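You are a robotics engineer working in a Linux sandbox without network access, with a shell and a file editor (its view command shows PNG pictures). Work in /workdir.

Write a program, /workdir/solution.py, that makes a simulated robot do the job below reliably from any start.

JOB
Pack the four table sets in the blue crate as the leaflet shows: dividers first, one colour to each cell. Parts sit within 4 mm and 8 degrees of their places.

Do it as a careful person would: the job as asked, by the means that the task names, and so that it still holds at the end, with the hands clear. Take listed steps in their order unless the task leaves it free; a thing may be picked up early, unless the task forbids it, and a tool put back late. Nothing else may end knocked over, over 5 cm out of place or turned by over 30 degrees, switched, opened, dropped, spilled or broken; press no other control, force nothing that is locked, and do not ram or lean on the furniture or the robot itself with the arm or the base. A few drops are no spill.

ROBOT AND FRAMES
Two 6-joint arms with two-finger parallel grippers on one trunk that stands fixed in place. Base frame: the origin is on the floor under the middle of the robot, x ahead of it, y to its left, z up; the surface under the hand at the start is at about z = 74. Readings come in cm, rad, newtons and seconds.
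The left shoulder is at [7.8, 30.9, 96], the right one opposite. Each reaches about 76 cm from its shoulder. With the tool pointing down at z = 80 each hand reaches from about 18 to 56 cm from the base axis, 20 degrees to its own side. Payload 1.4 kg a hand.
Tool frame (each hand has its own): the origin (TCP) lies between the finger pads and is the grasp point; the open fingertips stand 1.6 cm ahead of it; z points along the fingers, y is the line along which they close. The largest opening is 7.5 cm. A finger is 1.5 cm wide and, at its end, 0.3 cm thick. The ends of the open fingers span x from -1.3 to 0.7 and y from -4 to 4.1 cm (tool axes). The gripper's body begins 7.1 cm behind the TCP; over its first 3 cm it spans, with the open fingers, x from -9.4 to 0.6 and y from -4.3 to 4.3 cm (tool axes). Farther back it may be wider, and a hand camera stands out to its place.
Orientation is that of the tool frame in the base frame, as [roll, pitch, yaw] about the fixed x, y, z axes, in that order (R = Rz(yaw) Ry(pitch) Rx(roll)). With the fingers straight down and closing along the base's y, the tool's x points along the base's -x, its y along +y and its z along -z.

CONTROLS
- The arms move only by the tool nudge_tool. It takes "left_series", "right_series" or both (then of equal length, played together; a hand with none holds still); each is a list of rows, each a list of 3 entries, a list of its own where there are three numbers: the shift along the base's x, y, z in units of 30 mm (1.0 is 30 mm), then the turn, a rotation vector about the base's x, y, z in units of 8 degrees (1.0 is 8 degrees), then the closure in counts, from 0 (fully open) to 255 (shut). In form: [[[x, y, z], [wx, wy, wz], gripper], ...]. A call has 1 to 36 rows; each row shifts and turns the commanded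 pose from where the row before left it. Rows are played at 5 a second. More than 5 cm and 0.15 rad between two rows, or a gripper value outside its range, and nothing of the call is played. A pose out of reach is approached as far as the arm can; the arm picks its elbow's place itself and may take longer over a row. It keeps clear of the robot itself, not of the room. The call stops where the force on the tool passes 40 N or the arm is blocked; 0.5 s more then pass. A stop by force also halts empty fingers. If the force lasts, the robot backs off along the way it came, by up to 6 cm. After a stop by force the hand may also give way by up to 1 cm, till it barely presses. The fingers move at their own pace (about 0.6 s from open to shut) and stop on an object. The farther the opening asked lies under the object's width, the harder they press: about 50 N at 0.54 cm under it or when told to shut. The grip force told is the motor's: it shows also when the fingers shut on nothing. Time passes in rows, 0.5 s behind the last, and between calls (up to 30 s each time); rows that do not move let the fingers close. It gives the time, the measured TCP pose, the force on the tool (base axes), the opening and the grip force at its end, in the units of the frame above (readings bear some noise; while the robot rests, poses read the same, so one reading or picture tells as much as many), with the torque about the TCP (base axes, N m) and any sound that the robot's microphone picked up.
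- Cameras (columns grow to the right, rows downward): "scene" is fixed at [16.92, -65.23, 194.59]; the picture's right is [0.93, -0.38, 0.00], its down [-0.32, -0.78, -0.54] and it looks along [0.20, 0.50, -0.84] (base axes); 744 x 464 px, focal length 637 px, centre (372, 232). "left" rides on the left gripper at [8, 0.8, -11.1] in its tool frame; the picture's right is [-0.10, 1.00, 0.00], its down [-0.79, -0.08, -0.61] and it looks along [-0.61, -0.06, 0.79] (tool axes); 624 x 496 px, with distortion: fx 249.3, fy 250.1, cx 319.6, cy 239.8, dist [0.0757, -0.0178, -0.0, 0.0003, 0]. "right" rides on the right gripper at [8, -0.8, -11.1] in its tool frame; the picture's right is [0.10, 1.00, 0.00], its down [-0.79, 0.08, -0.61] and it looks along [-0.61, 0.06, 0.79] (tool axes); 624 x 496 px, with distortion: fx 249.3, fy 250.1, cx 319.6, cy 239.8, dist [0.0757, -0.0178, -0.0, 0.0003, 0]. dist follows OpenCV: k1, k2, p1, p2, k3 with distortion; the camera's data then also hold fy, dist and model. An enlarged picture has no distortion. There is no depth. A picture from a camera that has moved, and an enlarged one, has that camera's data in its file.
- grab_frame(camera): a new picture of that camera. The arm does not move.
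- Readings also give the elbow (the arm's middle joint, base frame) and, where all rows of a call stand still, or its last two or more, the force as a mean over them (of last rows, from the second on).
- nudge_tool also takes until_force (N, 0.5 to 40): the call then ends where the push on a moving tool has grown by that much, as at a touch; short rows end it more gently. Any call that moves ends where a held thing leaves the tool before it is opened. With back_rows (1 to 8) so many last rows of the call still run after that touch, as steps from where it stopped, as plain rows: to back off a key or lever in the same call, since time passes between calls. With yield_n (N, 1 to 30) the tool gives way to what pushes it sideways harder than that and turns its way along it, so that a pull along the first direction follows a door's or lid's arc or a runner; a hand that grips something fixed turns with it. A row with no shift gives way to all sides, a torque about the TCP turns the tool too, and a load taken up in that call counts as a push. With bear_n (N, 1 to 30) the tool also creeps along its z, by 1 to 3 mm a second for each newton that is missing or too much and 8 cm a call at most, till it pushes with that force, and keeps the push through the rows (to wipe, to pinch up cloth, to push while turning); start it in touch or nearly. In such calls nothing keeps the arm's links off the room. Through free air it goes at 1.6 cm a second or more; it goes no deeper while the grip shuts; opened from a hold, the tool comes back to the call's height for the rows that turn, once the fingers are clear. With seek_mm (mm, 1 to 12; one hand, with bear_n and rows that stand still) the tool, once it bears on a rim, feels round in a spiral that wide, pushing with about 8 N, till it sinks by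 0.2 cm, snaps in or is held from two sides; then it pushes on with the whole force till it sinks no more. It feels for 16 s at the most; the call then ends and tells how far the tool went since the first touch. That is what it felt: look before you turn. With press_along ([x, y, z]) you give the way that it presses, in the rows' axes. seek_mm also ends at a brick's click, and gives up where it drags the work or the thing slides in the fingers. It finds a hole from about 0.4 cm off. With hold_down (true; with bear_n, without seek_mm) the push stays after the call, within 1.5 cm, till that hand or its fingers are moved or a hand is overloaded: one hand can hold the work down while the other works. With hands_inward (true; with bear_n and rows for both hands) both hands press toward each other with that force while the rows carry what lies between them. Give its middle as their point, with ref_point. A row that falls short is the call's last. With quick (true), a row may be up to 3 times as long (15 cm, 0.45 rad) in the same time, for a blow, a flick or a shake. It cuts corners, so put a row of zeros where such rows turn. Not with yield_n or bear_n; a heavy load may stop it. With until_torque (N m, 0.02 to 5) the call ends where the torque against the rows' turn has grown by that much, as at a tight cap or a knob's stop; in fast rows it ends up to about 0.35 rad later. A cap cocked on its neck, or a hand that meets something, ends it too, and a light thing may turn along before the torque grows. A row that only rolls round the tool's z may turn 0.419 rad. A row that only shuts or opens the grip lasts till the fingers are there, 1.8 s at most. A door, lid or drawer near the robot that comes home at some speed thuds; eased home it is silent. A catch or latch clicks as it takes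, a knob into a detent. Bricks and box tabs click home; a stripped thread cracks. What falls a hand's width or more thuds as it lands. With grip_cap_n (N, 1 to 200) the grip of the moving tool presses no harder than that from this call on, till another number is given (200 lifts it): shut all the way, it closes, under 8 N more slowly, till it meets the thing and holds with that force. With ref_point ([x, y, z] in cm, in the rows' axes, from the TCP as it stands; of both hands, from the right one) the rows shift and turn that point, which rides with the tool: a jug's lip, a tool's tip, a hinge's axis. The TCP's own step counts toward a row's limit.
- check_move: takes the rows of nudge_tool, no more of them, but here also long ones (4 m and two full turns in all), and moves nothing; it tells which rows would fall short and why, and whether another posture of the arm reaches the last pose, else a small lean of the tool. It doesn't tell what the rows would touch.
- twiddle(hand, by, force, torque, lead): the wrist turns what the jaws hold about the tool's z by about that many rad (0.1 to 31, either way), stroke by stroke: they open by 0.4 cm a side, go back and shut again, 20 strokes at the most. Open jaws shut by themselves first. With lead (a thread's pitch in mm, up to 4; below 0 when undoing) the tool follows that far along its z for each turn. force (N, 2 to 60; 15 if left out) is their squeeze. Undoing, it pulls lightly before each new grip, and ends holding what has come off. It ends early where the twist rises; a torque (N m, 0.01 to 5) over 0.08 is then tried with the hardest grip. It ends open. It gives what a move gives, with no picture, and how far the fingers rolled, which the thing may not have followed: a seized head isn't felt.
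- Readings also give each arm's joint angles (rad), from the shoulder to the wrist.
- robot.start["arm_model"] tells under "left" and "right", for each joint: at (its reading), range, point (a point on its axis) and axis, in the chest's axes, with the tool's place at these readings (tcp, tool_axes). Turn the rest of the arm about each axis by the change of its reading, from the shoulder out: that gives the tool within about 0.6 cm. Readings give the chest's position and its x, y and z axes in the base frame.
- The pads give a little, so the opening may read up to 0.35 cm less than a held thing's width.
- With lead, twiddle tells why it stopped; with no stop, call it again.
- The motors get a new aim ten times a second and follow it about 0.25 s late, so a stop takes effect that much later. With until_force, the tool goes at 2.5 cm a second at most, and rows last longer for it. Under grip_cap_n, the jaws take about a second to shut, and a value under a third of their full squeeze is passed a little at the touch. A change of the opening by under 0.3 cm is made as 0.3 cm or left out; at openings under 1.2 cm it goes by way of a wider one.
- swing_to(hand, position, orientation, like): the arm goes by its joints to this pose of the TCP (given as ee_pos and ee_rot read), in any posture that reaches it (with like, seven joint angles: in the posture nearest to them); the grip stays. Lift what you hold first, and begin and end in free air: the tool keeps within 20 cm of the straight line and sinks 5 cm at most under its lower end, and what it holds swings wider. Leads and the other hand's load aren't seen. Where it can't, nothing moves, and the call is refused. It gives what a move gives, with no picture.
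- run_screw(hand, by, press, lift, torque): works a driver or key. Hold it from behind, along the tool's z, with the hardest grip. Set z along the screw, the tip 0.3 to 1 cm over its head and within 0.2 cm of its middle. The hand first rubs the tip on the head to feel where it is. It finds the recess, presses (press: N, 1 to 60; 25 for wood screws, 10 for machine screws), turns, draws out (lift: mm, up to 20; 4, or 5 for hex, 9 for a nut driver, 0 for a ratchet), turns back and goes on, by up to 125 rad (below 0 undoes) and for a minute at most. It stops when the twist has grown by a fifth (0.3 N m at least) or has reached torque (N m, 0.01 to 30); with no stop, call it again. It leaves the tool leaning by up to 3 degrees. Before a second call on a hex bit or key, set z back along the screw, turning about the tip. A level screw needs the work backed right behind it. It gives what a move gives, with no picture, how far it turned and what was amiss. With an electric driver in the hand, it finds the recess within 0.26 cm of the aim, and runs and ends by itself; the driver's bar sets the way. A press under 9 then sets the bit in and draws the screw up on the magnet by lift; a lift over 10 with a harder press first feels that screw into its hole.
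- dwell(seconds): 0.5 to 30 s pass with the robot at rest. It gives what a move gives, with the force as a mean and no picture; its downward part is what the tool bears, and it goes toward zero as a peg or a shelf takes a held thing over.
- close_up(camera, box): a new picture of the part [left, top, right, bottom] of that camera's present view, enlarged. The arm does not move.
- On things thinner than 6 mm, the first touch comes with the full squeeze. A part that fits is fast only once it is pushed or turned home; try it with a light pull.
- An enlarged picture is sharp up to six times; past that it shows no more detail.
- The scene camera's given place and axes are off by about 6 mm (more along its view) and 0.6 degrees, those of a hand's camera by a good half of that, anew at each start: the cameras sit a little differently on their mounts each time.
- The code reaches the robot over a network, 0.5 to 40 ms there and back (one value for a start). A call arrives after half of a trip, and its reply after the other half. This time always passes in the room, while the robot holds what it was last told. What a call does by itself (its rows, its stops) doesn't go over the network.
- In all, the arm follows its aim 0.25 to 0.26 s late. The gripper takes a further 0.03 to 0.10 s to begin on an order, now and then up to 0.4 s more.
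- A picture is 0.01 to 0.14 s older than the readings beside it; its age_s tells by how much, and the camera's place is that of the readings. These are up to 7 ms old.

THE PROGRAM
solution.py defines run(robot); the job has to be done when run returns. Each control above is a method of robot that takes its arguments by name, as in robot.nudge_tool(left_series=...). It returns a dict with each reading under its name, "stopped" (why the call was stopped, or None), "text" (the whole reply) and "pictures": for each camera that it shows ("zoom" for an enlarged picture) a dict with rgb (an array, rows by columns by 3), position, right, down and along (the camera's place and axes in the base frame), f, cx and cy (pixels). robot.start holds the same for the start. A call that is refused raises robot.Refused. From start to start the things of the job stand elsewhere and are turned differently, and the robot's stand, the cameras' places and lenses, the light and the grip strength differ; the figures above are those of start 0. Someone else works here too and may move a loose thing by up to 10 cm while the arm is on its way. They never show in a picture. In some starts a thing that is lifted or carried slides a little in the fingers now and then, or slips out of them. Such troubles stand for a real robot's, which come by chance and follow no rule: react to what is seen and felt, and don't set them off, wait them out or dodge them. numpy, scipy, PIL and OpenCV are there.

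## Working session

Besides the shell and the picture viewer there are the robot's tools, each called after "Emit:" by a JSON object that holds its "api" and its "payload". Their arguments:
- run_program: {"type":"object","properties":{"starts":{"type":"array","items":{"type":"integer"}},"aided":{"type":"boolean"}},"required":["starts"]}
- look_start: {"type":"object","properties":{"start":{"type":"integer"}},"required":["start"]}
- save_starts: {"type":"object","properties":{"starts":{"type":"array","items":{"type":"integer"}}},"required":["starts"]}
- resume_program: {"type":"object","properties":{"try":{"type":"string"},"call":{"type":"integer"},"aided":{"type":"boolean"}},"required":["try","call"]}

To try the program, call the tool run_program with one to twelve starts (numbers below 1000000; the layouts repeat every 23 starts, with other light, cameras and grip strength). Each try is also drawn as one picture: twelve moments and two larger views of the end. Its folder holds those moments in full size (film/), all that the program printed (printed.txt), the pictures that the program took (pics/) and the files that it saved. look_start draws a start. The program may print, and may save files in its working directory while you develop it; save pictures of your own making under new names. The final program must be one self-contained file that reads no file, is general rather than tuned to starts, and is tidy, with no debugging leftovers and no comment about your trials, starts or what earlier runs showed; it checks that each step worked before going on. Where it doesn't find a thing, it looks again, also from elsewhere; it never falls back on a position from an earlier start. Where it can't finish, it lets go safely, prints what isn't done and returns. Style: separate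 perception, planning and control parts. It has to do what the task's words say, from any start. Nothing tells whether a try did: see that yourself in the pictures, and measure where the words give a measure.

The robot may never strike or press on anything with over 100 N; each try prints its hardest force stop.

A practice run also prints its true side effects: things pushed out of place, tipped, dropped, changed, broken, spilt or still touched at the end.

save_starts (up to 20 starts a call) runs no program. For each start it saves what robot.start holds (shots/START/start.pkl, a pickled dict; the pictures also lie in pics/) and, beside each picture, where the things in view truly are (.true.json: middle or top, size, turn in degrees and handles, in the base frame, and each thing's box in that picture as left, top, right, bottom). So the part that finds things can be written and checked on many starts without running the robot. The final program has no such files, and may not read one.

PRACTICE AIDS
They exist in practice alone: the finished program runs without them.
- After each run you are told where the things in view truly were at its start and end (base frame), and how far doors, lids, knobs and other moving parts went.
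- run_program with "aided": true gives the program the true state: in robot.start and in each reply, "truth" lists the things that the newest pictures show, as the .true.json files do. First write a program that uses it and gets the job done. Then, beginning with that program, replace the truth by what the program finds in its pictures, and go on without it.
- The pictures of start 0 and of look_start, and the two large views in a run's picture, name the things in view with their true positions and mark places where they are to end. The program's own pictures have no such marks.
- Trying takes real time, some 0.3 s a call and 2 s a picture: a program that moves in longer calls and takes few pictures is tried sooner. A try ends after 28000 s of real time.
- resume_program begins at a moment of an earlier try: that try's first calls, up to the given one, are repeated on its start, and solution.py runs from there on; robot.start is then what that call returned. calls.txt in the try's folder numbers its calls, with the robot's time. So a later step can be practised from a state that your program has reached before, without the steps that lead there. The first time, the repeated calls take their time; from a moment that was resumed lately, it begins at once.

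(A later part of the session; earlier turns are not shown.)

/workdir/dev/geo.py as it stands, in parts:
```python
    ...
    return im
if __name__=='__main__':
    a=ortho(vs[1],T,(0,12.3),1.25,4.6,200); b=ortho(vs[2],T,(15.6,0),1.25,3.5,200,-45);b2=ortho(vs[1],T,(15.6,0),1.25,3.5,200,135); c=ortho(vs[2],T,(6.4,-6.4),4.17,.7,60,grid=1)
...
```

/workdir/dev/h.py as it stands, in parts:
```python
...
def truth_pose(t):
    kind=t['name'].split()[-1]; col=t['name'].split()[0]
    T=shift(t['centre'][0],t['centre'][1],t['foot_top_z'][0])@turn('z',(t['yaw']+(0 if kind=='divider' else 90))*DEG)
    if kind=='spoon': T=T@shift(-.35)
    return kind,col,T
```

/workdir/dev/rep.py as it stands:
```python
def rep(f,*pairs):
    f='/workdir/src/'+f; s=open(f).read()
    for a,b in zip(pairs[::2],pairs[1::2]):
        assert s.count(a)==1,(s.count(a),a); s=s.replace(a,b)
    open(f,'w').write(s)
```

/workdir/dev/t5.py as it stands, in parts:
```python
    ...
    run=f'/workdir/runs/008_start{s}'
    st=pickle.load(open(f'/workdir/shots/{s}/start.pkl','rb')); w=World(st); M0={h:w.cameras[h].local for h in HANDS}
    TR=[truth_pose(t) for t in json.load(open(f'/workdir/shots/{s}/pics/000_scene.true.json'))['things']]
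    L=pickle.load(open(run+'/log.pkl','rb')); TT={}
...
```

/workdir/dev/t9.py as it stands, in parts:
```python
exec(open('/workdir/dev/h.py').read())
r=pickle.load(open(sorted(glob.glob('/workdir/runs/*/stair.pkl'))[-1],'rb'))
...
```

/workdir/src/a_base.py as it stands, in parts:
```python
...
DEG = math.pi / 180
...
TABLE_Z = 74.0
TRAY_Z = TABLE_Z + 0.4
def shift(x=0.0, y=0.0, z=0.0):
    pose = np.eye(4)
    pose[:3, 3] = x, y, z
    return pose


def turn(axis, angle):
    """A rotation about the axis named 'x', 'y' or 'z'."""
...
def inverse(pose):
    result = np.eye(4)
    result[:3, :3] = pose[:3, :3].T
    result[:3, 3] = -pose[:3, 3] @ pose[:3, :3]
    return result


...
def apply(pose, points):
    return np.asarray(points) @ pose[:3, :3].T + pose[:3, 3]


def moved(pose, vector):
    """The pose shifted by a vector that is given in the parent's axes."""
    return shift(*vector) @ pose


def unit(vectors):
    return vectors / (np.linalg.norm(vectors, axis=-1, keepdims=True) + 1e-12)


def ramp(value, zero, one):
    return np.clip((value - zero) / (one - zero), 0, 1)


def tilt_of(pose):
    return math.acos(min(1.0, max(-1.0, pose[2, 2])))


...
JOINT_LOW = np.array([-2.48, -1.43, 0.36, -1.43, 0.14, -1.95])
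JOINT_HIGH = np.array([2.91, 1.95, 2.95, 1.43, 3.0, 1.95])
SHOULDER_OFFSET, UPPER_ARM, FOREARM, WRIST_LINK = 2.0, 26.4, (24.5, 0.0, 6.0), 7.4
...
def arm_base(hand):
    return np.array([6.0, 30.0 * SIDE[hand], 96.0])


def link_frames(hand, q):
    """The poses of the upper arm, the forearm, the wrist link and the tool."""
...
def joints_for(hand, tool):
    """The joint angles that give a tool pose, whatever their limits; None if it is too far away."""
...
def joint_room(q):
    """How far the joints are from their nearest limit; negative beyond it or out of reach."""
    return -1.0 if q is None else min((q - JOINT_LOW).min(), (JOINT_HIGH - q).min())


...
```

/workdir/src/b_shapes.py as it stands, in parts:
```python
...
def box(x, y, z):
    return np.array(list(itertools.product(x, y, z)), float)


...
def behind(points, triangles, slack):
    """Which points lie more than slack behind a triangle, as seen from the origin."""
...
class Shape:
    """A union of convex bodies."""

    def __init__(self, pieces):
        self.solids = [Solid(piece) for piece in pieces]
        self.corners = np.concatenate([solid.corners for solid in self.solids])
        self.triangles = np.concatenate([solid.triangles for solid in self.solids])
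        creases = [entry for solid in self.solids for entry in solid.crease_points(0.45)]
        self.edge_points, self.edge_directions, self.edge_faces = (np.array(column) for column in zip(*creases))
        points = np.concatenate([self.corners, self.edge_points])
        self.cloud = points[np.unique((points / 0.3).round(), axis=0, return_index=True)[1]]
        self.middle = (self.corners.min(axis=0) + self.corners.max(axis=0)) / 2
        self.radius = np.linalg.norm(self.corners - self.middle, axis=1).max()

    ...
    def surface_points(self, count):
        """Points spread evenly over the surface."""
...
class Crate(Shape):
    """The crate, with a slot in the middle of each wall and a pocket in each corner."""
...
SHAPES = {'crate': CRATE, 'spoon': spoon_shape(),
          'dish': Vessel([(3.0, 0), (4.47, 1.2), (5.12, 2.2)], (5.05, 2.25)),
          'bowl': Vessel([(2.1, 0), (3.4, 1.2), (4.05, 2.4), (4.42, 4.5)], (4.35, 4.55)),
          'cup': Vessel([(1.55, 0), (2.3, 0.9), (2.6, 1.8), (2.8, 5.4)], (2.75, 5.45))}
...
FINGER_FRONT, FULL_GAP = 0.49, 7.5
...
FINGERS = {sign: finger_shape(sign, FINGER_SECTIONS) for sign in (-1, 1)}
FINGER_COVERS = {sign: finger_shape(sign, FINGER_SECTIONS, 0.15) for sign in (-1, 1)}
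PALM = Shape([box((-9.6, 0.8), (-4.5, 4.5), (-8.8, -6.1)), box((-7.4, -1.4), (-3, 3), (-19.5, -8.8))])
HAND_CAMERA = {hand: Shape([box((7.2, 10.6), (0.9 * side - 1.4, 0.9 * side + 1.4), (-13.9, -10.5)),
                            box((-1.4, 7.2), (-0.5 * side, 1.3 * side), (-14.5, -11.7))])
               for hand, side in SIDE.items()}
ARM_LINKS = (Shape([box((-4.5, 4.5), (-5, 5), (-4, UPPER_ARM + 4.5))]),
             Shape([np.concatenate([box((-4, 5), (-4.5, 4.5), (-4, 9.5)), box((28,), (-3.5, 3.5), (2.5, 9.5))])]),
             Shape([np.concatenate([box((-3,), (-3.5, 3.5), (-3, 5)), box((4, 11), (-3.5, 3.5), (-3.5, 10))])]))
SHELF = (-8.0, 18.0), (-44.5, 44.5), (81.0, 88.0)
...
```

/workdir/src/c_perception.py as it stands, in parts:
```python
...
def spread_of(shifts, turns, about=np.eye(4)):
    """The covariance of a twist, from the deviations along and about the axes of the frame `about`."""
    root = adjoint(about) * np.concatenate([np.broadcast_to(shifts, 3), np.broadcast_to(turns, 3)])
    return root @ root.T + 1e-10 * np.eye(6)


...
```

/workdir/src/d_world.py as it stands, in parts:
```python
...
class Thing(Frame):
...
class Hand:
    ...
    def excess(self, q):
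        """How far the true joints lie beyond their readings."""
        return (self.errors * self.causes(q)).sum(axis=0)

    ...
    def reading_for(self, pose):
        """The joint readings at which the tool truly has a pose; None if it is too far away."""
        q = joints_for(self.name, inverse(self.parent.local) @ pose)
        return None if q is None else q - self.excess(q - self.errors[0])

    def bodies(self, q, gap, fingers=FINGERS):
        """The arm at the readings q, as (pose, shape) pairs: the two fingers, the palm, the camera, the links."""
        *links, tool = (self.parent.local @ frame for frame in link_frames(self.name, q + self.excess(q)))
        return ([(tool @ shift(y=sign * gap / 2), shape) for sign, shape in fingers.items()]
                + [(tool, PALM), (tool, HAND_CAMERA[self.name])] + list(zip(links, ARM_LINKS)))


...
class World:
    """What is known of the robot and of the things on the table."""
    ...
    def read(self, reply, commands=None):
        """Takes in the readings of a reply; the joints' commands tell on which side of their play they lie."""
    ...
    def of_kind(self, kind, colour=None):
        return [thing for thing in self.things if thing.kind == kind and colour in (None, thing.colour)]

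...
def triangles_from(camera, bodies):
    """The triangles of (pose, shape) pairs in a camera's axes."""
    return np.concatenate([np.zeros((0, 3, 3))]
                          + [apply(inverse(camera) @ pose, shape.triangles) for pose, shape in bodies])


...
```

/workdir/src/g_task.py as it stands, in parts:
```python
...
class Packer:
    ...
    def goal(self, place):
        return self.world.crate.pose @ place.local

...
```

```bash
cd /workdir && cp -r src src_v1 && cat > src/e_planning.py <<'E'


# ======================================================================================================
# PLANNING
# ======================================================================================================

LIFT, CRUISING_Z = 6.5, TABLE_Z + 17.5
FINGERS_DOWN = turn('y', math.pi)
FINGER_APEX, FINGER_WEDGE = np.array([FINGER_FRONT, 0, 2.73]), 41.4 * DEG

# ------------------------------------------------------------------------------------------------------
# The leaflet: where each part belongs, in the crate's axes
# ------------------------------------------------------------------------------------------------------

Place = namedtuple('Place', 'kind colour local')
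CELL_COLOURS = {(1, 1): 'green', (1, -1): 'white', (-1, 1): 'white', (-1, -1): 'green'}
FOOT_HEIGHTS = {'dish': Crate.FLOOR, 'bowl': Crate.FLOOR + 0.5, 'cup': Crate.FLOOR + 1.3}


def leaflet_steps():
    steps = [[Place('divider', 'yellow', shift(z=Crate.FLOOR) @ turn('z', 90 * DEG))],
             [Place('divider', 'red', shift(z=Crate.FLOOR))]]
    for kind, height in FOOT_HEIGHTS.items():
        steps.append([Place(kind, colour, shift(x * Crate.CELL, y * Crate.CELL, height))
                      for (x, y), colour in CELL_COLOURS.items()])
    steps.append([Place('spoon', colour,
                        shift(x * Crate.POCKET, y * Crate.POCKET, Crate.FLOOR) @ turn('z', math.atan2(y, x)))
                  for (x, y), colour in CELL_COLOURS.items()])
    return steps


def symmetries(thing):
    """The turns about its z that leave a thing looking the same."""
    count = 24 if thing.round else 2 if thing.kind == 'divider' else 1
    return [turn('z', 2 * math.pi * k / count) for k in range(count)]


# ------------------------------------------------------------------------------------------------------
# Grasps
# ------------------------------------------------------------------------------------------------------

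# The tool's pose in a part's axes as the fingers close and once they have squared the part; the gap that they come
# with, hold at and leave with; how much less than the best the grasp is liked for taking the part and for setting it
# down; and how the part stands in its place when it is let go.
Grasp = namedtuple('Grasp', 'closing holding entry_gap width exit_gap take_cost set_cost release', defaults=[np.eye(4)])
FLIPS = np.eye(4), turn('z', math.pi)


def degrees(*values):
    return np.array(values) * DEG


def pinch(depth, tilt):
    """The tool reaching down over an edge that runs along x, tilted along the edge toward its camera."""
    apex_depth = depth + 1.33 * math.cos(tilt - 24 * DEG)
    sideways = apex_depth * (math.tan(tilt) + math.tan(tilt - FINGER_WEDGE)) / 2
    return shift(sideways, 0, -apex_depth) @ FINGERS_DOWN @ turn('y', -tilt) @ shift(*-FINGER_APEX)


def tilt_cost(tilt):
    return ((tilt - 8 * DEG) / (30 * DEG)) ** 2


def divider_grasps():
    """Pinches of the top edge. Where the arm can't stand upright, the fingers close on the strip at a lean."""
    for offset, tilt, lean in itertools.product((2.5, -2.5, -5, -7.5, -10), degrees(8, 22, 35, 45),
                                                degrees(*range(-30, 31, 5))):
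        depth = 1.9 if abs(lean) < 7 * DEG else 1.4
        closing = shift(offset, 0, 4.2 - depth / 2) @ turn('x', lean) @ shift(z=depth / 2) @ pinch(depth, tilt)
        yield Grasp(closing, shift(offset, 0, 4.2) @ pinch(depth, tilt), 2.4, 0.3, 1.8,
                    tilt_cost(tilt) / 3 + (offset / 15) ** 2 + abs(lean) / (10 * DEG) * (1 + (offset / 7) ** 2),
                    1.5 * tilt_cost(tilt) + (offset / 7) ** 2)


def spoon_grasps():
    """Pinches of the head, between its hollow and its back or from edge to edge."""
    for tilt, flip in itertools.product(degrees(-10, 5, 20, 35, 50, 62), FLIPS):
        reach = flip @ FINGERS_DOWN @ turn('y', -tilt)
        pose = shift(0.35, 0, 10.2) @ turn('z', 90 * DEG) @ reach @ shift(0.9, 0, 0.9)
        yield Grasp(pose, pose, 3.2, 1.1, 2.6, 0, tilt_cost(tilt))
        pose = shift(-0.1, 0, 10.2) @ reach @ shift(0.7, 0, 0)
        yield Grasp(pose, pose, 5.8, 3.8, 5.2, 1.5, tilt_cost(tilt))


def cup_grasps(shape):
    for tilt in degrees(0, 12, 24, 35, 44, 50, 55):
        pose = shift(z=shape.rim_z) @ pinch(1.3, tilt)
        yield Grasp(pose, pose, FULL_GAP, 5.7, 6.8, tilt_cost(tilt) / 2, tilt_cost(tilt) ** 2)


def wall_grasps(shape, flare, depth, raises):
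    """Pinches of a flared wall. The fingers may need their side of the vessel raised to have room in a cell."""
    rim, foot = shift(0, shape.rim_radius, shape.rim_z), shift(y=-shape.wall[0, 0])
    for tilt, flip, upright, raised in itertools.product(degrees(5, 20, 32), FLIPS, (0, 0.4, 0.8), raises):
        closing, holding = (rim @ turn('x', -lean) @ flip @ pinch(depth, tilt) for lean in ((1 - upright) * flare, flare))
        yield Grasp(closing, holding, 1.9, 0.5, 2.3 if raised else 1.5, upright + upright ** 2,
                    tilt_cost(tilt) + (raised - raises[0]) / (10 * DEG), foot @ turn('x', raised) @ inverse(foot))


GRASPS = {'divider': list(divider_grasps()), 'spoon': list(spoon_grasps()), 'cup': list(cup_grasps(SHAPES['cup'])),
          'bowl': list(wall_grasps(SHAPES['bowl'], 10 * DEG, 1.7, degrees(0))),
          'dish': list(wall_grasps(SHAPES['dish'], 33 * DEG, 1.1, degrees(15, 22)))}


# ------------------------------------------------------------------------------------------------------
# Free space
# ------------------------------------------------------------------------------------------------------

class Obstacles:
    """Points to keep clear of, above the table."""

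    def __init__(self, bodies, clouds=()):
        self.points = np.concatenate([apply(pose, shape.cloud) for pose, shape in bodies] + list(clouds))
        self.tree = KDTree(self.points)

    def clearance(self, bodies, limit=2.0):
        """The least distance of (pose, shape) pairs from everything, up to a limit."""
        for pose, shape in bodies:
            limit = min(limit, (shape.corners @ pose[2, :3]).min() + pose[2, 3] - TRAY_Z)
            near = self.tree.query_ball_point(apply(pose, shape.middle), shape.radius + max(limit, 0))
            if near and limit > 0:
                points = apply(inverse(pose), self.points[near])
                limit = min(solid.distance(points, limit) for solid in shape.solids)
        return limit

    def arm_clearance(self, hand, q, gap, load=None, limit=2.0):
        """The clearance of an arm, also from its own base, and of the thing that it holds."""
        bodies = hand.bodies(q, gap)
        if load is not None:
            bodies.insert(0, (bodies[2][0] @ load.local, load.shape))
        corners = np.concatenate([apply(pose, shape.corners) for pose, shape in bodies[:-3]]) - arm_base(hand.name)
        return self.clearance(bodies, min(limit, np.hypot(corners[:, 0], corners[:, 1]).min() - 10))


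def surroundings_of(world, ignored=(), arms=()):
    """The things, the robot's shelf, the leaflet that leans back behind the crate, and some arms as they stand."""
    clouds = [box(np.arange(SHELF[0][1], 12, -1), np.arange(*SHELF[1]), np.linspace(*SHELF[2], 5))]
    if world.crate is not None:
        y, z = np.meshgrid(np.arange(-24, 24.1), np.arange(36.0))
        foot = world.crate.pose[0, 3] + Crate.HALF + 1
        foot = min(foot + 4, max([foot] + [apply(thing.pose, thing.shape.corners)[:, 0].max()
                                           for thing in world.things if thing.parent is None]))
        clouds.append(np.stack([foot + 0.3 * z, world.crate.pose[1, 3] + y, TABLE_Z + z], axis=2).reshape(-1, 3))
    return Obstacles([(thing.pose, thing.shape) for thing in world.things if thing not in ignored]
                     + [body for hand in arms for body in hand.bodies(hand.reading, hand.gap)], clouds)


def plan_path(hand, surroundings, goal, gap, load=None):
    """Joint readings that lead to a goal, arching up and drawing in no more than it takes to keep clear."""
    start = hand.reading
    shares = np.linspace(0, 1, 3 + int(max(abs(goal - start) * (50, 45, 35, 25, 18, 16)) / 1.5))
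    wanted = 0.9 * min(surroundings.arm_clearance(hand, q, gap, load) for q in (start, goal))
    wanted = wanted + (1.8 - wanted) * ramp(np.minimum(shares, 1 - shares) * len(shares), 1, 5)
    arch = np.sin(ramp(np.minimum(shares, 1 - shares), 0, 0.25) * math.pi / 2)
    best = -math.inf, None
    for rise, fold in ((0, 0), (0.06, 0), (0.12, 0), (0.2, 0), (0.08, 0.3), (0.12, -0.3), (0.2, 0.3), (0.35, 0),
                       (0.35, -0.3), (0.35, 0.4), (0.2, 0.7), (0.5, 0.7)):
        detour = np.array([0, -rise - fold / 2, fold, rise - fold / 2, 0, 0])
        path = np.clip(start + shares[:, None] * (goal - start) + arch[:, None] * detour, JOINT_LOW, JOINT_HIGH)
        spare = 0.0
        for q, distance in zip(path[1:-1], wanted[1:-1]):
            spare = min(spare, surroundings.arm_clearance(hand, q, gap, load) - distance)
            if spare <= best[0]:
                break
        if spare > best[0]:
            best = spare, path
        if spare >= 0:
            break
    return best[1]


# ------------------------------------------------------------------------------------------------------
# Routes: from where a part is to where it belongs
# ------------------------------------------------------------------------------------------------------

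# A grasp as one hand applies it somewhere, with the tool's pose in the room.
Hold = namedtuple('Hold', 'cost hand grasp tool', defaults=[None] * 3)
# The holds with which a part is taken and set down. With different hands, it is handed over in between.
Route = namedtuple('Route', 'cost take put', defaults=[None] * 2)
NO_HOLD, NO_ROUTE = Hold(math.inf), Route(math.inf)
REGRIP_COST = 2.0


def by_cost(options):
    return sorted((option for option in options if option.cost < math.inf), key=lambda option: option.cost)


def way_out(tool):
    """The direction in which fingers leave a part: as near to straight up as the plane between them allows."""
    return unit(Z - tool[2, 1] * tool[:3, 1])


def posture_cost(hand, tool, approaches):
    """How awkward a tool pose and the ways to it are; infinite if impossible. A straight arm can't be aimed well."""
    room, elbow = 1.0, math.pi
    for approach in (0 * Z, *approaches):
        q = hand.reading_for(moved(tool, approach))
        room = min(room, joint_room(q))
        if room < 0.035:
            return math.inf
        elbow = min(elbow, q[2])
    return 1.5 * ramp(room, 0.3, 0.035) ** 2 + 10 * ramp(elbow, 0.95, 0.4) ** 2


def best_hold(hand, surroundings, grasp, tools, gap):
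    """The best of several tool poses, by posture and by clearance."""
    best = NO_HOLD
    for hold in by_cost(Hold(posture_cost(hand, tool, (LIFT * Z, 4 * way_out(tool))), hand, grasp, tool)
                        for tool in tools):
        if hold.cost >= best.cost:
            break
        bodies = hand.bodies(hand.reading_for(hold.tool), gap)
        clearance = min(surroundings.clearance(bodies[:2], 1.0), surroundings.clearance(bodies[2:]) / 2 - 0.15)
        cost = hold.cost + 3 * ramp(clearance, 0.8, 0.0) ** 2
        if clearance > 0.02 and cost < best.cost:
            best = hold._replace(cost=cost)
    return best


class Router:
    """Plans how one thing gets from pose to pose."""

    def __init__(self, world, thing):
        self.hands, self.thing, self.spins = list(world.hands.values()), thing, symmetries(thing)
        self.surroundings = surroundings_of(world, [thing])
        self.grasps = sorted(GRASPS[thing.kind], key=lambda grasp: grasp.take_cost + grasp.set_cost)

    def taking(self, hand, grasp, pose):
        tools = [pose @ spin @ grasp.closing for spin in self.spins]
        hold = best_hold(hand, self.surroundings, grasp, tools, grasp.entry_gap)
        return hold._replace(cost=hold.cost + grasp.take_cost)

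    def setting(self, hand, grasp, pose, care=1.0):
        tools = [pose @ spin @ grasp.release @ grasp.holding for spin in self.spins]
        hold = best_hold(hand, self.surroundings, grasp, tools, grasp.exit_gap)
        return hold._replace(cost=hold.cost + care * grasp.set_cost)

    def direct(self, start, goal, care=1.0, best=NO_ROUTE):
        """The best route with one grasp; care tells how much it matters to hit the goal."""
        for grasp, hand in itertools.product(self.grasps, self.hands):
            if grasp.take_cost + care * grasp.set_cost < best.cost:
                take = self.taking(hand, grasp, start)
                if take.cost + care * grasp.set_cost < best.cost:
                    put = self.setting(hand, grasp, goal, care)
                    if take.cost + put.cost < best.cost:
                        best = Route(take.cost + put.cost, take, put)
        return best

    def by_way_of(self, rest, goal, limit):
        """The route to a rest, at the cost of going on from there with a new grasp, if that stays under a limit."""
        first = self.direct(self.thing.pose, rest, 0.1, Route(limit - REGRIP_COST))
        second = self.direct(rest, goal, 1.0, Route(limit - REGRIP_COST - first.cost))
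        return first._replace(cost=first.cost + second.cost + REGRIP_COST) if second.take else NO_ROUTE

    def from_hand_to_hand(self, goal, best):
        """The best route with a handover, if it beats the best one so far."""
        for giver, taker in itertools.permutations(self.hands):
            takes = by_cost(self.taking(giver, grasp, self.thing.pose) for grasp in self.grasps
                            if grasp.take_cost + REGRIP_COST < best.cost)
            puts = self.receivable(taker, goal) if takes else []
            for take in takes:
                meeting = self.meeting(giver, take.grasp.holding,
                                       [put for put in puts if take.cost + put.cost + REGRIP_COST < best.cost])
                if meeting:
                    best = Route(take.cost + meeting[1].put.cost + REGRIP_COST, take, meeting[1].put)
        return best

    def receivable(self, taker, goal):
        """The holds at a goal whose grasps suit a thing that the other hand holds fast."""
        return by_cost(self.setting(taker, grasp, goal) for grasp in self.grasps
                       if np.allclose(grasp.closing, grasp.holding))

    def meeting(self, giver, holding, puts):
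        """Where a giver presents the thing, and the taker's route from there, for the first put that allows it."""
        given = Obstacles(giver.head(shift(z=200) @ holding, 2.0))
        for put, spin in itertools.product(puts, self.spins):
            taker, taking = put.hand, spin @ put.grasp.holding
            if given.clearance(taker.head(shift(z=200) @ taking, put.grasp.entry_gap), 4.0) < 3.5:
                continue
            for cost, pose in sorted(((self.meeting_cost(pose, (giver, holding), (taker, taking)), pose)
                                      for pose in MEETING_POSES), key=lambda option: option[0]):
                if cost == math.inf:
                    break
                arms = [hand.bodies(hand.reading_for(pose @ grip), 2.0) for hand, grip in ((giver, holding), (taker, taking))]
                if min(Obstacles(arms[0]).clearance(arms[1], 4.0), self.surroundings.clearance(sum(arms, []), 4.0)) > 3:
                    return pose @ holding, Route(put.cost, put._replace(tool=pose @ taking), put)
        return None

    @staticmethod
    def meeting_cost(pose, *grips):
        cost = 0.3 * tilt_of(pose)
        for hand, grip in grips:
            if cost < math.inf:
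                cost += posture_cost(hand, pose @ grip, [-6 * (pose @ grip)[:3, 2]])
        return cost


MEETING_POSES = [shift(37, 0, CRUISING_Z) @ turn('z', yaw) @ turn('x', lean) for yaw, lean
                 in itertools.product(degrees(*range(0, 360, 18)), degrees(0, -20, 20, -45, 45, -70, 70))]


# ------------------------------------------------------------------------------------------------------
# Postures to look from
# ------------------------------------------------------------------------------------------------------

# The line of sight that passes clear of the fingers, as the z axis of a frame on the tool.
SIGHT = shift(8.0, 0, -11.1) @ turn('y', -14 * DEG)


def folded(outward):
    return np.array([-outward * DEG, -0.25, 1.95, 0.95, math.pi / 2, 0])


def lookouts():
    """Drawn-in postures from which the hands' cameras scan the table, for as long as nothing on it is known."""
    return [(name, folded(outward))
            for name, outward in (('left', -20), ('left', 0), ('left', -45), ('right', -40), ('left', 25), ('right', -10))]


def sight_postures(hand, target, distances, slopes):
    """Postures high above the table in which a hand's camera faces a target, each with the camera's place."""
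    for distance, slope, bearing, roll in itertools.product(distances, slopes, range(0, 360, 30), range(0, 360, 40)):
        eye = (shift(*target) @ turn('z', bearing * DEG) @ turn('y', (90 + slope) * DEG) @ shift(z=-distance)
               @ turn('z', roll * DEG))
        tool = eye @ inverse(SIGHT)
        if tool[2, 3] > CRUISING_Z:
            q = joints_for(hand.name, tool)
            if joint_room(q) > 0.1 and 0.7 < q[2] < 2.3:
                yield hand.reading_for(tool), eye[:3, 3]


def viewpoint(hand, surroundings, target, used):
    """A posture from which a hand's camera sees a target: steeply, and unlike the used ones."""
    def cost(option):
        q, eye = option
        novelty = min([np.linalg.norm((q - other) * (1.5, 1, 1, 1, 1, 0.5)) for other in used] + [1.0])
        return 0.4 / (novelty + 0.01) - 2.5 * unit(eye - target)[2] + 0.1 * np.linalg.norm(q - hand.reading)

    options = sorted(sight_postures(hand, target, (32, 40), (82, 68, 54, 40)), key=cost)
    return next((q for q, _ in options if surroundings.arm_clearance(hand, q, FULL_GAP, limit=4) > 3.5), None)


def watching_posture(world, hand, worker, postures, target):
    """A posture from which a hand watches a target, clear of the other arm on its way through some postures.

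    The working arm should not hide the target in the end, nor should the watcher hide it from the scene camera."""
    way = [q for start, end in zip(postures[:1] + postures, postures) for q in np.linspace(start, end, 5)[1:]]
    busy, surroundings = Obstacles([body for q in way for body in worker.bodies(q, FULL_GAP)[2:]]), surroundings_of(world)
    probes = target + box((-4, 4), (-4, 4), (0,))

    def hidden(eye, arm, q):
        return behind(probes - eye, triangles_from(shift(*eye), arm.bodies(q, FULL_GAP)[2:]), 0).mean()

    def cost(option):
        q, eye = option
        return (np.linalg.norm(eye - target) / 50 - unit(eye - target)[2] + hidden(eye, worker, postures[-1])
                + 0.15 * np.linalg.norm(q - hand.reading) + 0.25 * (q is not hand.reading))

    options = list(sight_postures(hand, target, (44, 54, 66), (55, 42, 30)))
    if unit(apply(inverse(hand.pose @ SIGHT), target))[2] > math.cos(13 * DEG):
        options.append((hand.reading, (hand.pose @ SIGHT)[:3, 3]))
    clear = (option for option in sorted(options, key=cost) if busy.clearance(hand.bodies(option[0], FULL_GAP), 13) > 12
             and surroundings.arm_clearance(hand, option[0], FULL_GAP, limit=4) > 3.5)
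    scene = world.cameras['scene'].pose[:3, 3]
    return min(itertools.islice(clear, 12), key=lambda option: cost(option) + 0.7 * hidden(scene, hand, option[0]),
               default=[folded(70)])[0]
E
cat > /tmp/e.py <<'E'
exec(open('/workdir/dev/rep.py').read())
rep('d_world.py','''    def bodies(self, q, gap, fingers=FINGERS):
        """The arm at the readings q, as (pose, shape) pairs: the two fingers, the palm, the camera, the links."""
        *links, tool = (self.parent.local @ frame for frame in link_frames(self.name, q + self.excess(q)))
        return ([(tool @ shift(y=sign * gap / 2), shape) for sign, shape in fingers.items()]
                + [(tool, PALM), (tool, HAND_CAMERA[self.name])] + list(zip(links, ARM_LINKS)))
''','''    def head(self, tool, gap, fingers=FINGERS):
        """The two fingers, the palm and the camera for a pose of the tool, as (pose, shape) pairs."""
        return ([(tool @ shift(y=sign * gap / 2), shape) for sign, shape in fingers.items()]
                + [(tool, PALM), (tool, HAND_CAMERA[self.name])])

    def bodies(self, q, gap, fingers=FINGERS):
        """The arm's head and its three links at the readings q."""
        *links, tool = (self.parent.local @ frame for frame in link_frames(self.name, q + self.excess(q)))
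        return self.head(tool, gap, fingers) + list(zip(links, ARM_LINKS))
''')
rep('b_shapes.py','''    def __init__(self, pieces):
        self.solids''','''    def __init__(self, pieces, bulky=False):
        self.solids''','''        points = np.concatenate([self.corners, self.edge_points])
''','''        points = np.concatenate([self.corners, self.surface_points(400) if bulky else self.edge_points])
''','''(-19.5, -8.8))])''','''(-19.5, -8.8))], bulky=True)''',
'''ARM_LINKS = (Shape([box((-4.5, 4.5), (-5, 5), (-4, UPPER_ARM + 4.5))]),
             Shape([np.concatenate([box((-4, 5), (-4.5, 4.5), (-4, 9.5)), box((28,), (-3.5, 3.5), (2.5, 9.5))])]),
             Shape([np.concatenate([box((-3,), (-3.5, 3.5), (-3, 5)), box((4, 11), (-3.5, 3.5), (-3.5, 10))])]))''',
'''ARM_LINKS = [Shape([np.concatenate(parts)], bulky=True) for parts in (
    [box((-4.5, 4.5), (-5, 5), (-4, UPPER_ARM + 4.5))],
    [box((-4, 5), (-4.5, 4.5), (-4, 9.5)), box((28,), (-3.5, 3.5), (2.5, 9.5))],
    [box((-3,), (-3.5, 3.5), (-3, 5)), box((4, 11), (-3.5, 3.5), (-3.5, 10))])]''')
E
python3 /tmp/e.py
cat > dev/t6.py <<'E'
exec(open('/workdir/dev/h.py').read())
def truth_world(s):
    st=pickle.load(open(f'/workdir/shots/{s}/start.pkl','rb')); w=World(st)
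    for t in json.load(open(f'/workdir/shots/{s}/pics/000_scene.true.json'))['things']:
        k,c,T=truth_pose(t); w.put(Thing(k,c),T,spread_of(.1,.01))
    w.crate=w.things[0]
    y=w.of_kind('divider','yellow')[0].pose@turn('z',90*DEG)
    if y[0,0]<0: y=y@turn('z',math.pi)
    for k,c,T in [('bowl',c,y@shift(a,b)) for c,a,b in(('white',-22,9.5),('green',-9.8,9.5),('green',-22,-2.3),('white',-9.8,-2.3))]+[('spoon',c,y@shift(a,-12.8)) for c,a in(('white',-23.85),('green',-18.25),('white',-12.65),('green',-7.05))]+[('cup','green',shift(*(a*w.of_kind('cup','white')[0].pose[:3,3]+(1-a)*w.of_kind('cup','white')[1].pose[:3,3]))) for a in(1/3,2/3)]:
        if all(np.linalg.norm(t.pose[:3,3]-T[:3,3])>5 for t in w.of_kind(k,c)): w.put(Thing(k,c),T,spread_of(.1,.01))
    return w
def gs(h): return '(o%.0f t%.0f l%.0f e%.2f)'%(h.grasp.holding[0,3],180-tilt_of(h.grasp.holding)/DEG,abs(math.asin(h.tool[2,1]))/DEG,h.hand.reading_for(h.tool)[2])
if __name__=='__main__':
  for s in map(int,sys.argv[1:]):
    w=truth_world(s); t0=time.time(); out=''; homes=[]
    for step in leaflet_steps():
        out+=' '+step[0].kind[:3]+':'
        for col in dict.fromkeys(p.colour for p in step):
            ps=[p for p in step if p.colour==col]; ts=w.of_kind(step[0].kind,col)
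            C={(t,i):Router(w,t).direct(t.pose,w.crate.pose@p.local) for t in ts for i,p in enumerate(ps)}
            best=min(itertools.permutations(ts),key=lambda o:sum(min(C[t,i].cost,12) for i,t in enumerate(o)))
            for i,t in enumerate(best):
                c=C[t,i]; R=Router(w,t); g=w.crate.pose@ps[i].local; out+=' %s%.1f'%(c.take.hand.name[0] if c.take else '',c.cost)
                if t.kind=='divider':
                    c2=R.from_hand_to_hand(g,c)
                    out+=gs(c.take) if c2 is c else 'H%.1f'%c2.cost+gs(c2.take)+gs(c2.put)
                elif t.kind=='spoon' and c.take: out+='E'*(c.take.grasp.width>3)
                if t.kind!='divider' and c.cost>4:
                    rests=[p for k,p in homes if k in('dish','bowl')] if t.round else [w.crate.pose@p.local@f for p in step for f in FLIPS]
                    out+='/R%.1f'%min([R.by_way_of(r,g,min(c.cost,40)).cost for r in rests]+[99])
                homes.append((t.kind,t.pose)); w.put(t,g,spread_of(.1,.01),w.crate)
    print(s,w.crate.pose[:2,3].round(),out,'%.0fs'%(time.time()-t0),flush=True)
E
(python3 dev/t6.py 3 0 12 17 > /tmp/a.txt & python3 dev/t6.py 1 4 7 16 2 >/tmp/b.txt; wait; cat /tmp/a.txt /tmp/b.txt)
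```

```text
3 [40.  7.]  div: r0.2(o-3 t8 l0 e1.33) div: r0.7(o-3 t8 l0 e1.05) dis: l0.1 l0.1 l0.1 l0.1 bow: l0.0 r0.0 r0.0 l0.0 cup: l0.1 l0.3 l0.3 l0.7 spo: inf/R4.3 r0.0 r3.2 r2.4 1s
0 [44. 12.]  div: r2.3(o-5 t22 l5 e1.12) div: r2.9(o-3 t35 l10 e1.02) dis: l0.1 l0.1 l0.1 l0.1 bow: l0.0 r0.0 r0.0 l0.0 cup: l0.3 l0.5 l1.1 l0.5 spo: inf/R3.2 r0.0 r1.7 l3.6 1s
12 [44. 17.]  div: r4.1(o-5 t35 l0 e0.93) div: r5.2(o-5 t45 l10 e1.02) dis: l0.1 l0.1 l0.1 l0.1 bow: l0.0 l0.0 r0.9 l0.0 cup: l0.3 l0.6 l1.1 l0.8 spo: l3.2 r0.9 r2.4 l3.0 2s
17 [49. 17.]  div: l6.3H5.5(o-5 t45 l0 e0.94)(o-11 t8 l0 e1.49) div: r7.8H6.3(o-5 t45 l10 e1.00)(o-11 t8 l0 e1.91) dis: l0.1 l0.1 l0.1 l0.1 bow: l0.0 l0.0 l0.0 l1.1 cup: l0.8 l0.3 l1.1 l0.3 spo: l3.2 r2.5 r3.6 l2.3 3s
1 [44. 27.]  div: l2.9(o-3 t22 l20 e1.02) div: l3.9(o-3 t22 l30 e1.08) dis: l0.1 l0.1 l0.1 l0.1 bow: l0.0 l0.0 l0.0 l0.0 cup: l1.2 l1.5 l0.7 l3.8 spo: l1.3 inf/R3.1 r3.2 l1.0 1s
4 [49. 22.]  div: l7.5(o-5 t35 l30 e0.98) div: l13.1H8.5(o-5 t45 l25 e1.01)(o-11 t8 l0 e2.01) dis: l0.1 l0.1 l0.1 l0.1 bow: l0.0 l0.0 l0.0 l1.2 cup: l2.9 l1.3 l1.1 l5.0/R3.5 spo: l3.2 inf/R5.5 r4.2/R99.0 l2.0 2s
7 [50. 27.]  div: l4.8(o-3 t22 l30 e0.93) div: l7.4(o-5 t35 l30 e0.91) dis: l0.1 l0.1 l0.1 l0.1 bow: l0.0 l0.0 l0.0 l0.4 cup: l2.9 l4.3/R3.4 l1.1 l8.6/R5.1 spo: l2.0 inf/R7.3 l3.8E l3.6 2s
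16 [54. 27.]  div: l4.8(o-3 t22 l30 e0.99) div: l6.0(o-3 t35 l30 e0.87) dis: l0.1 l0.1 l0.1 l0.1 bow: l0.0 l0.0 l0.0 l0.3 cup: l2.9 l4.3/R3.4 l1.1 l8.6/R5.1 spo: l3.2 inf/R8.9 l5.8E/R99.0 l3.2 2s
2 [51.  7.]  div: r5.1(o-3 t35 l15 e1.06) div: r4.5(o-3 t35 l20 e0.94) dis: l0.1 l0.1 l0.2 l0.1 bow: l8.0/R99.0 r0.0 r0.9 l0.0 cup: l1.1 l1.2 l1.2 l1.1 spo: inf/R5.4 r0.2 inf/R4.5 r1.3 2s
```

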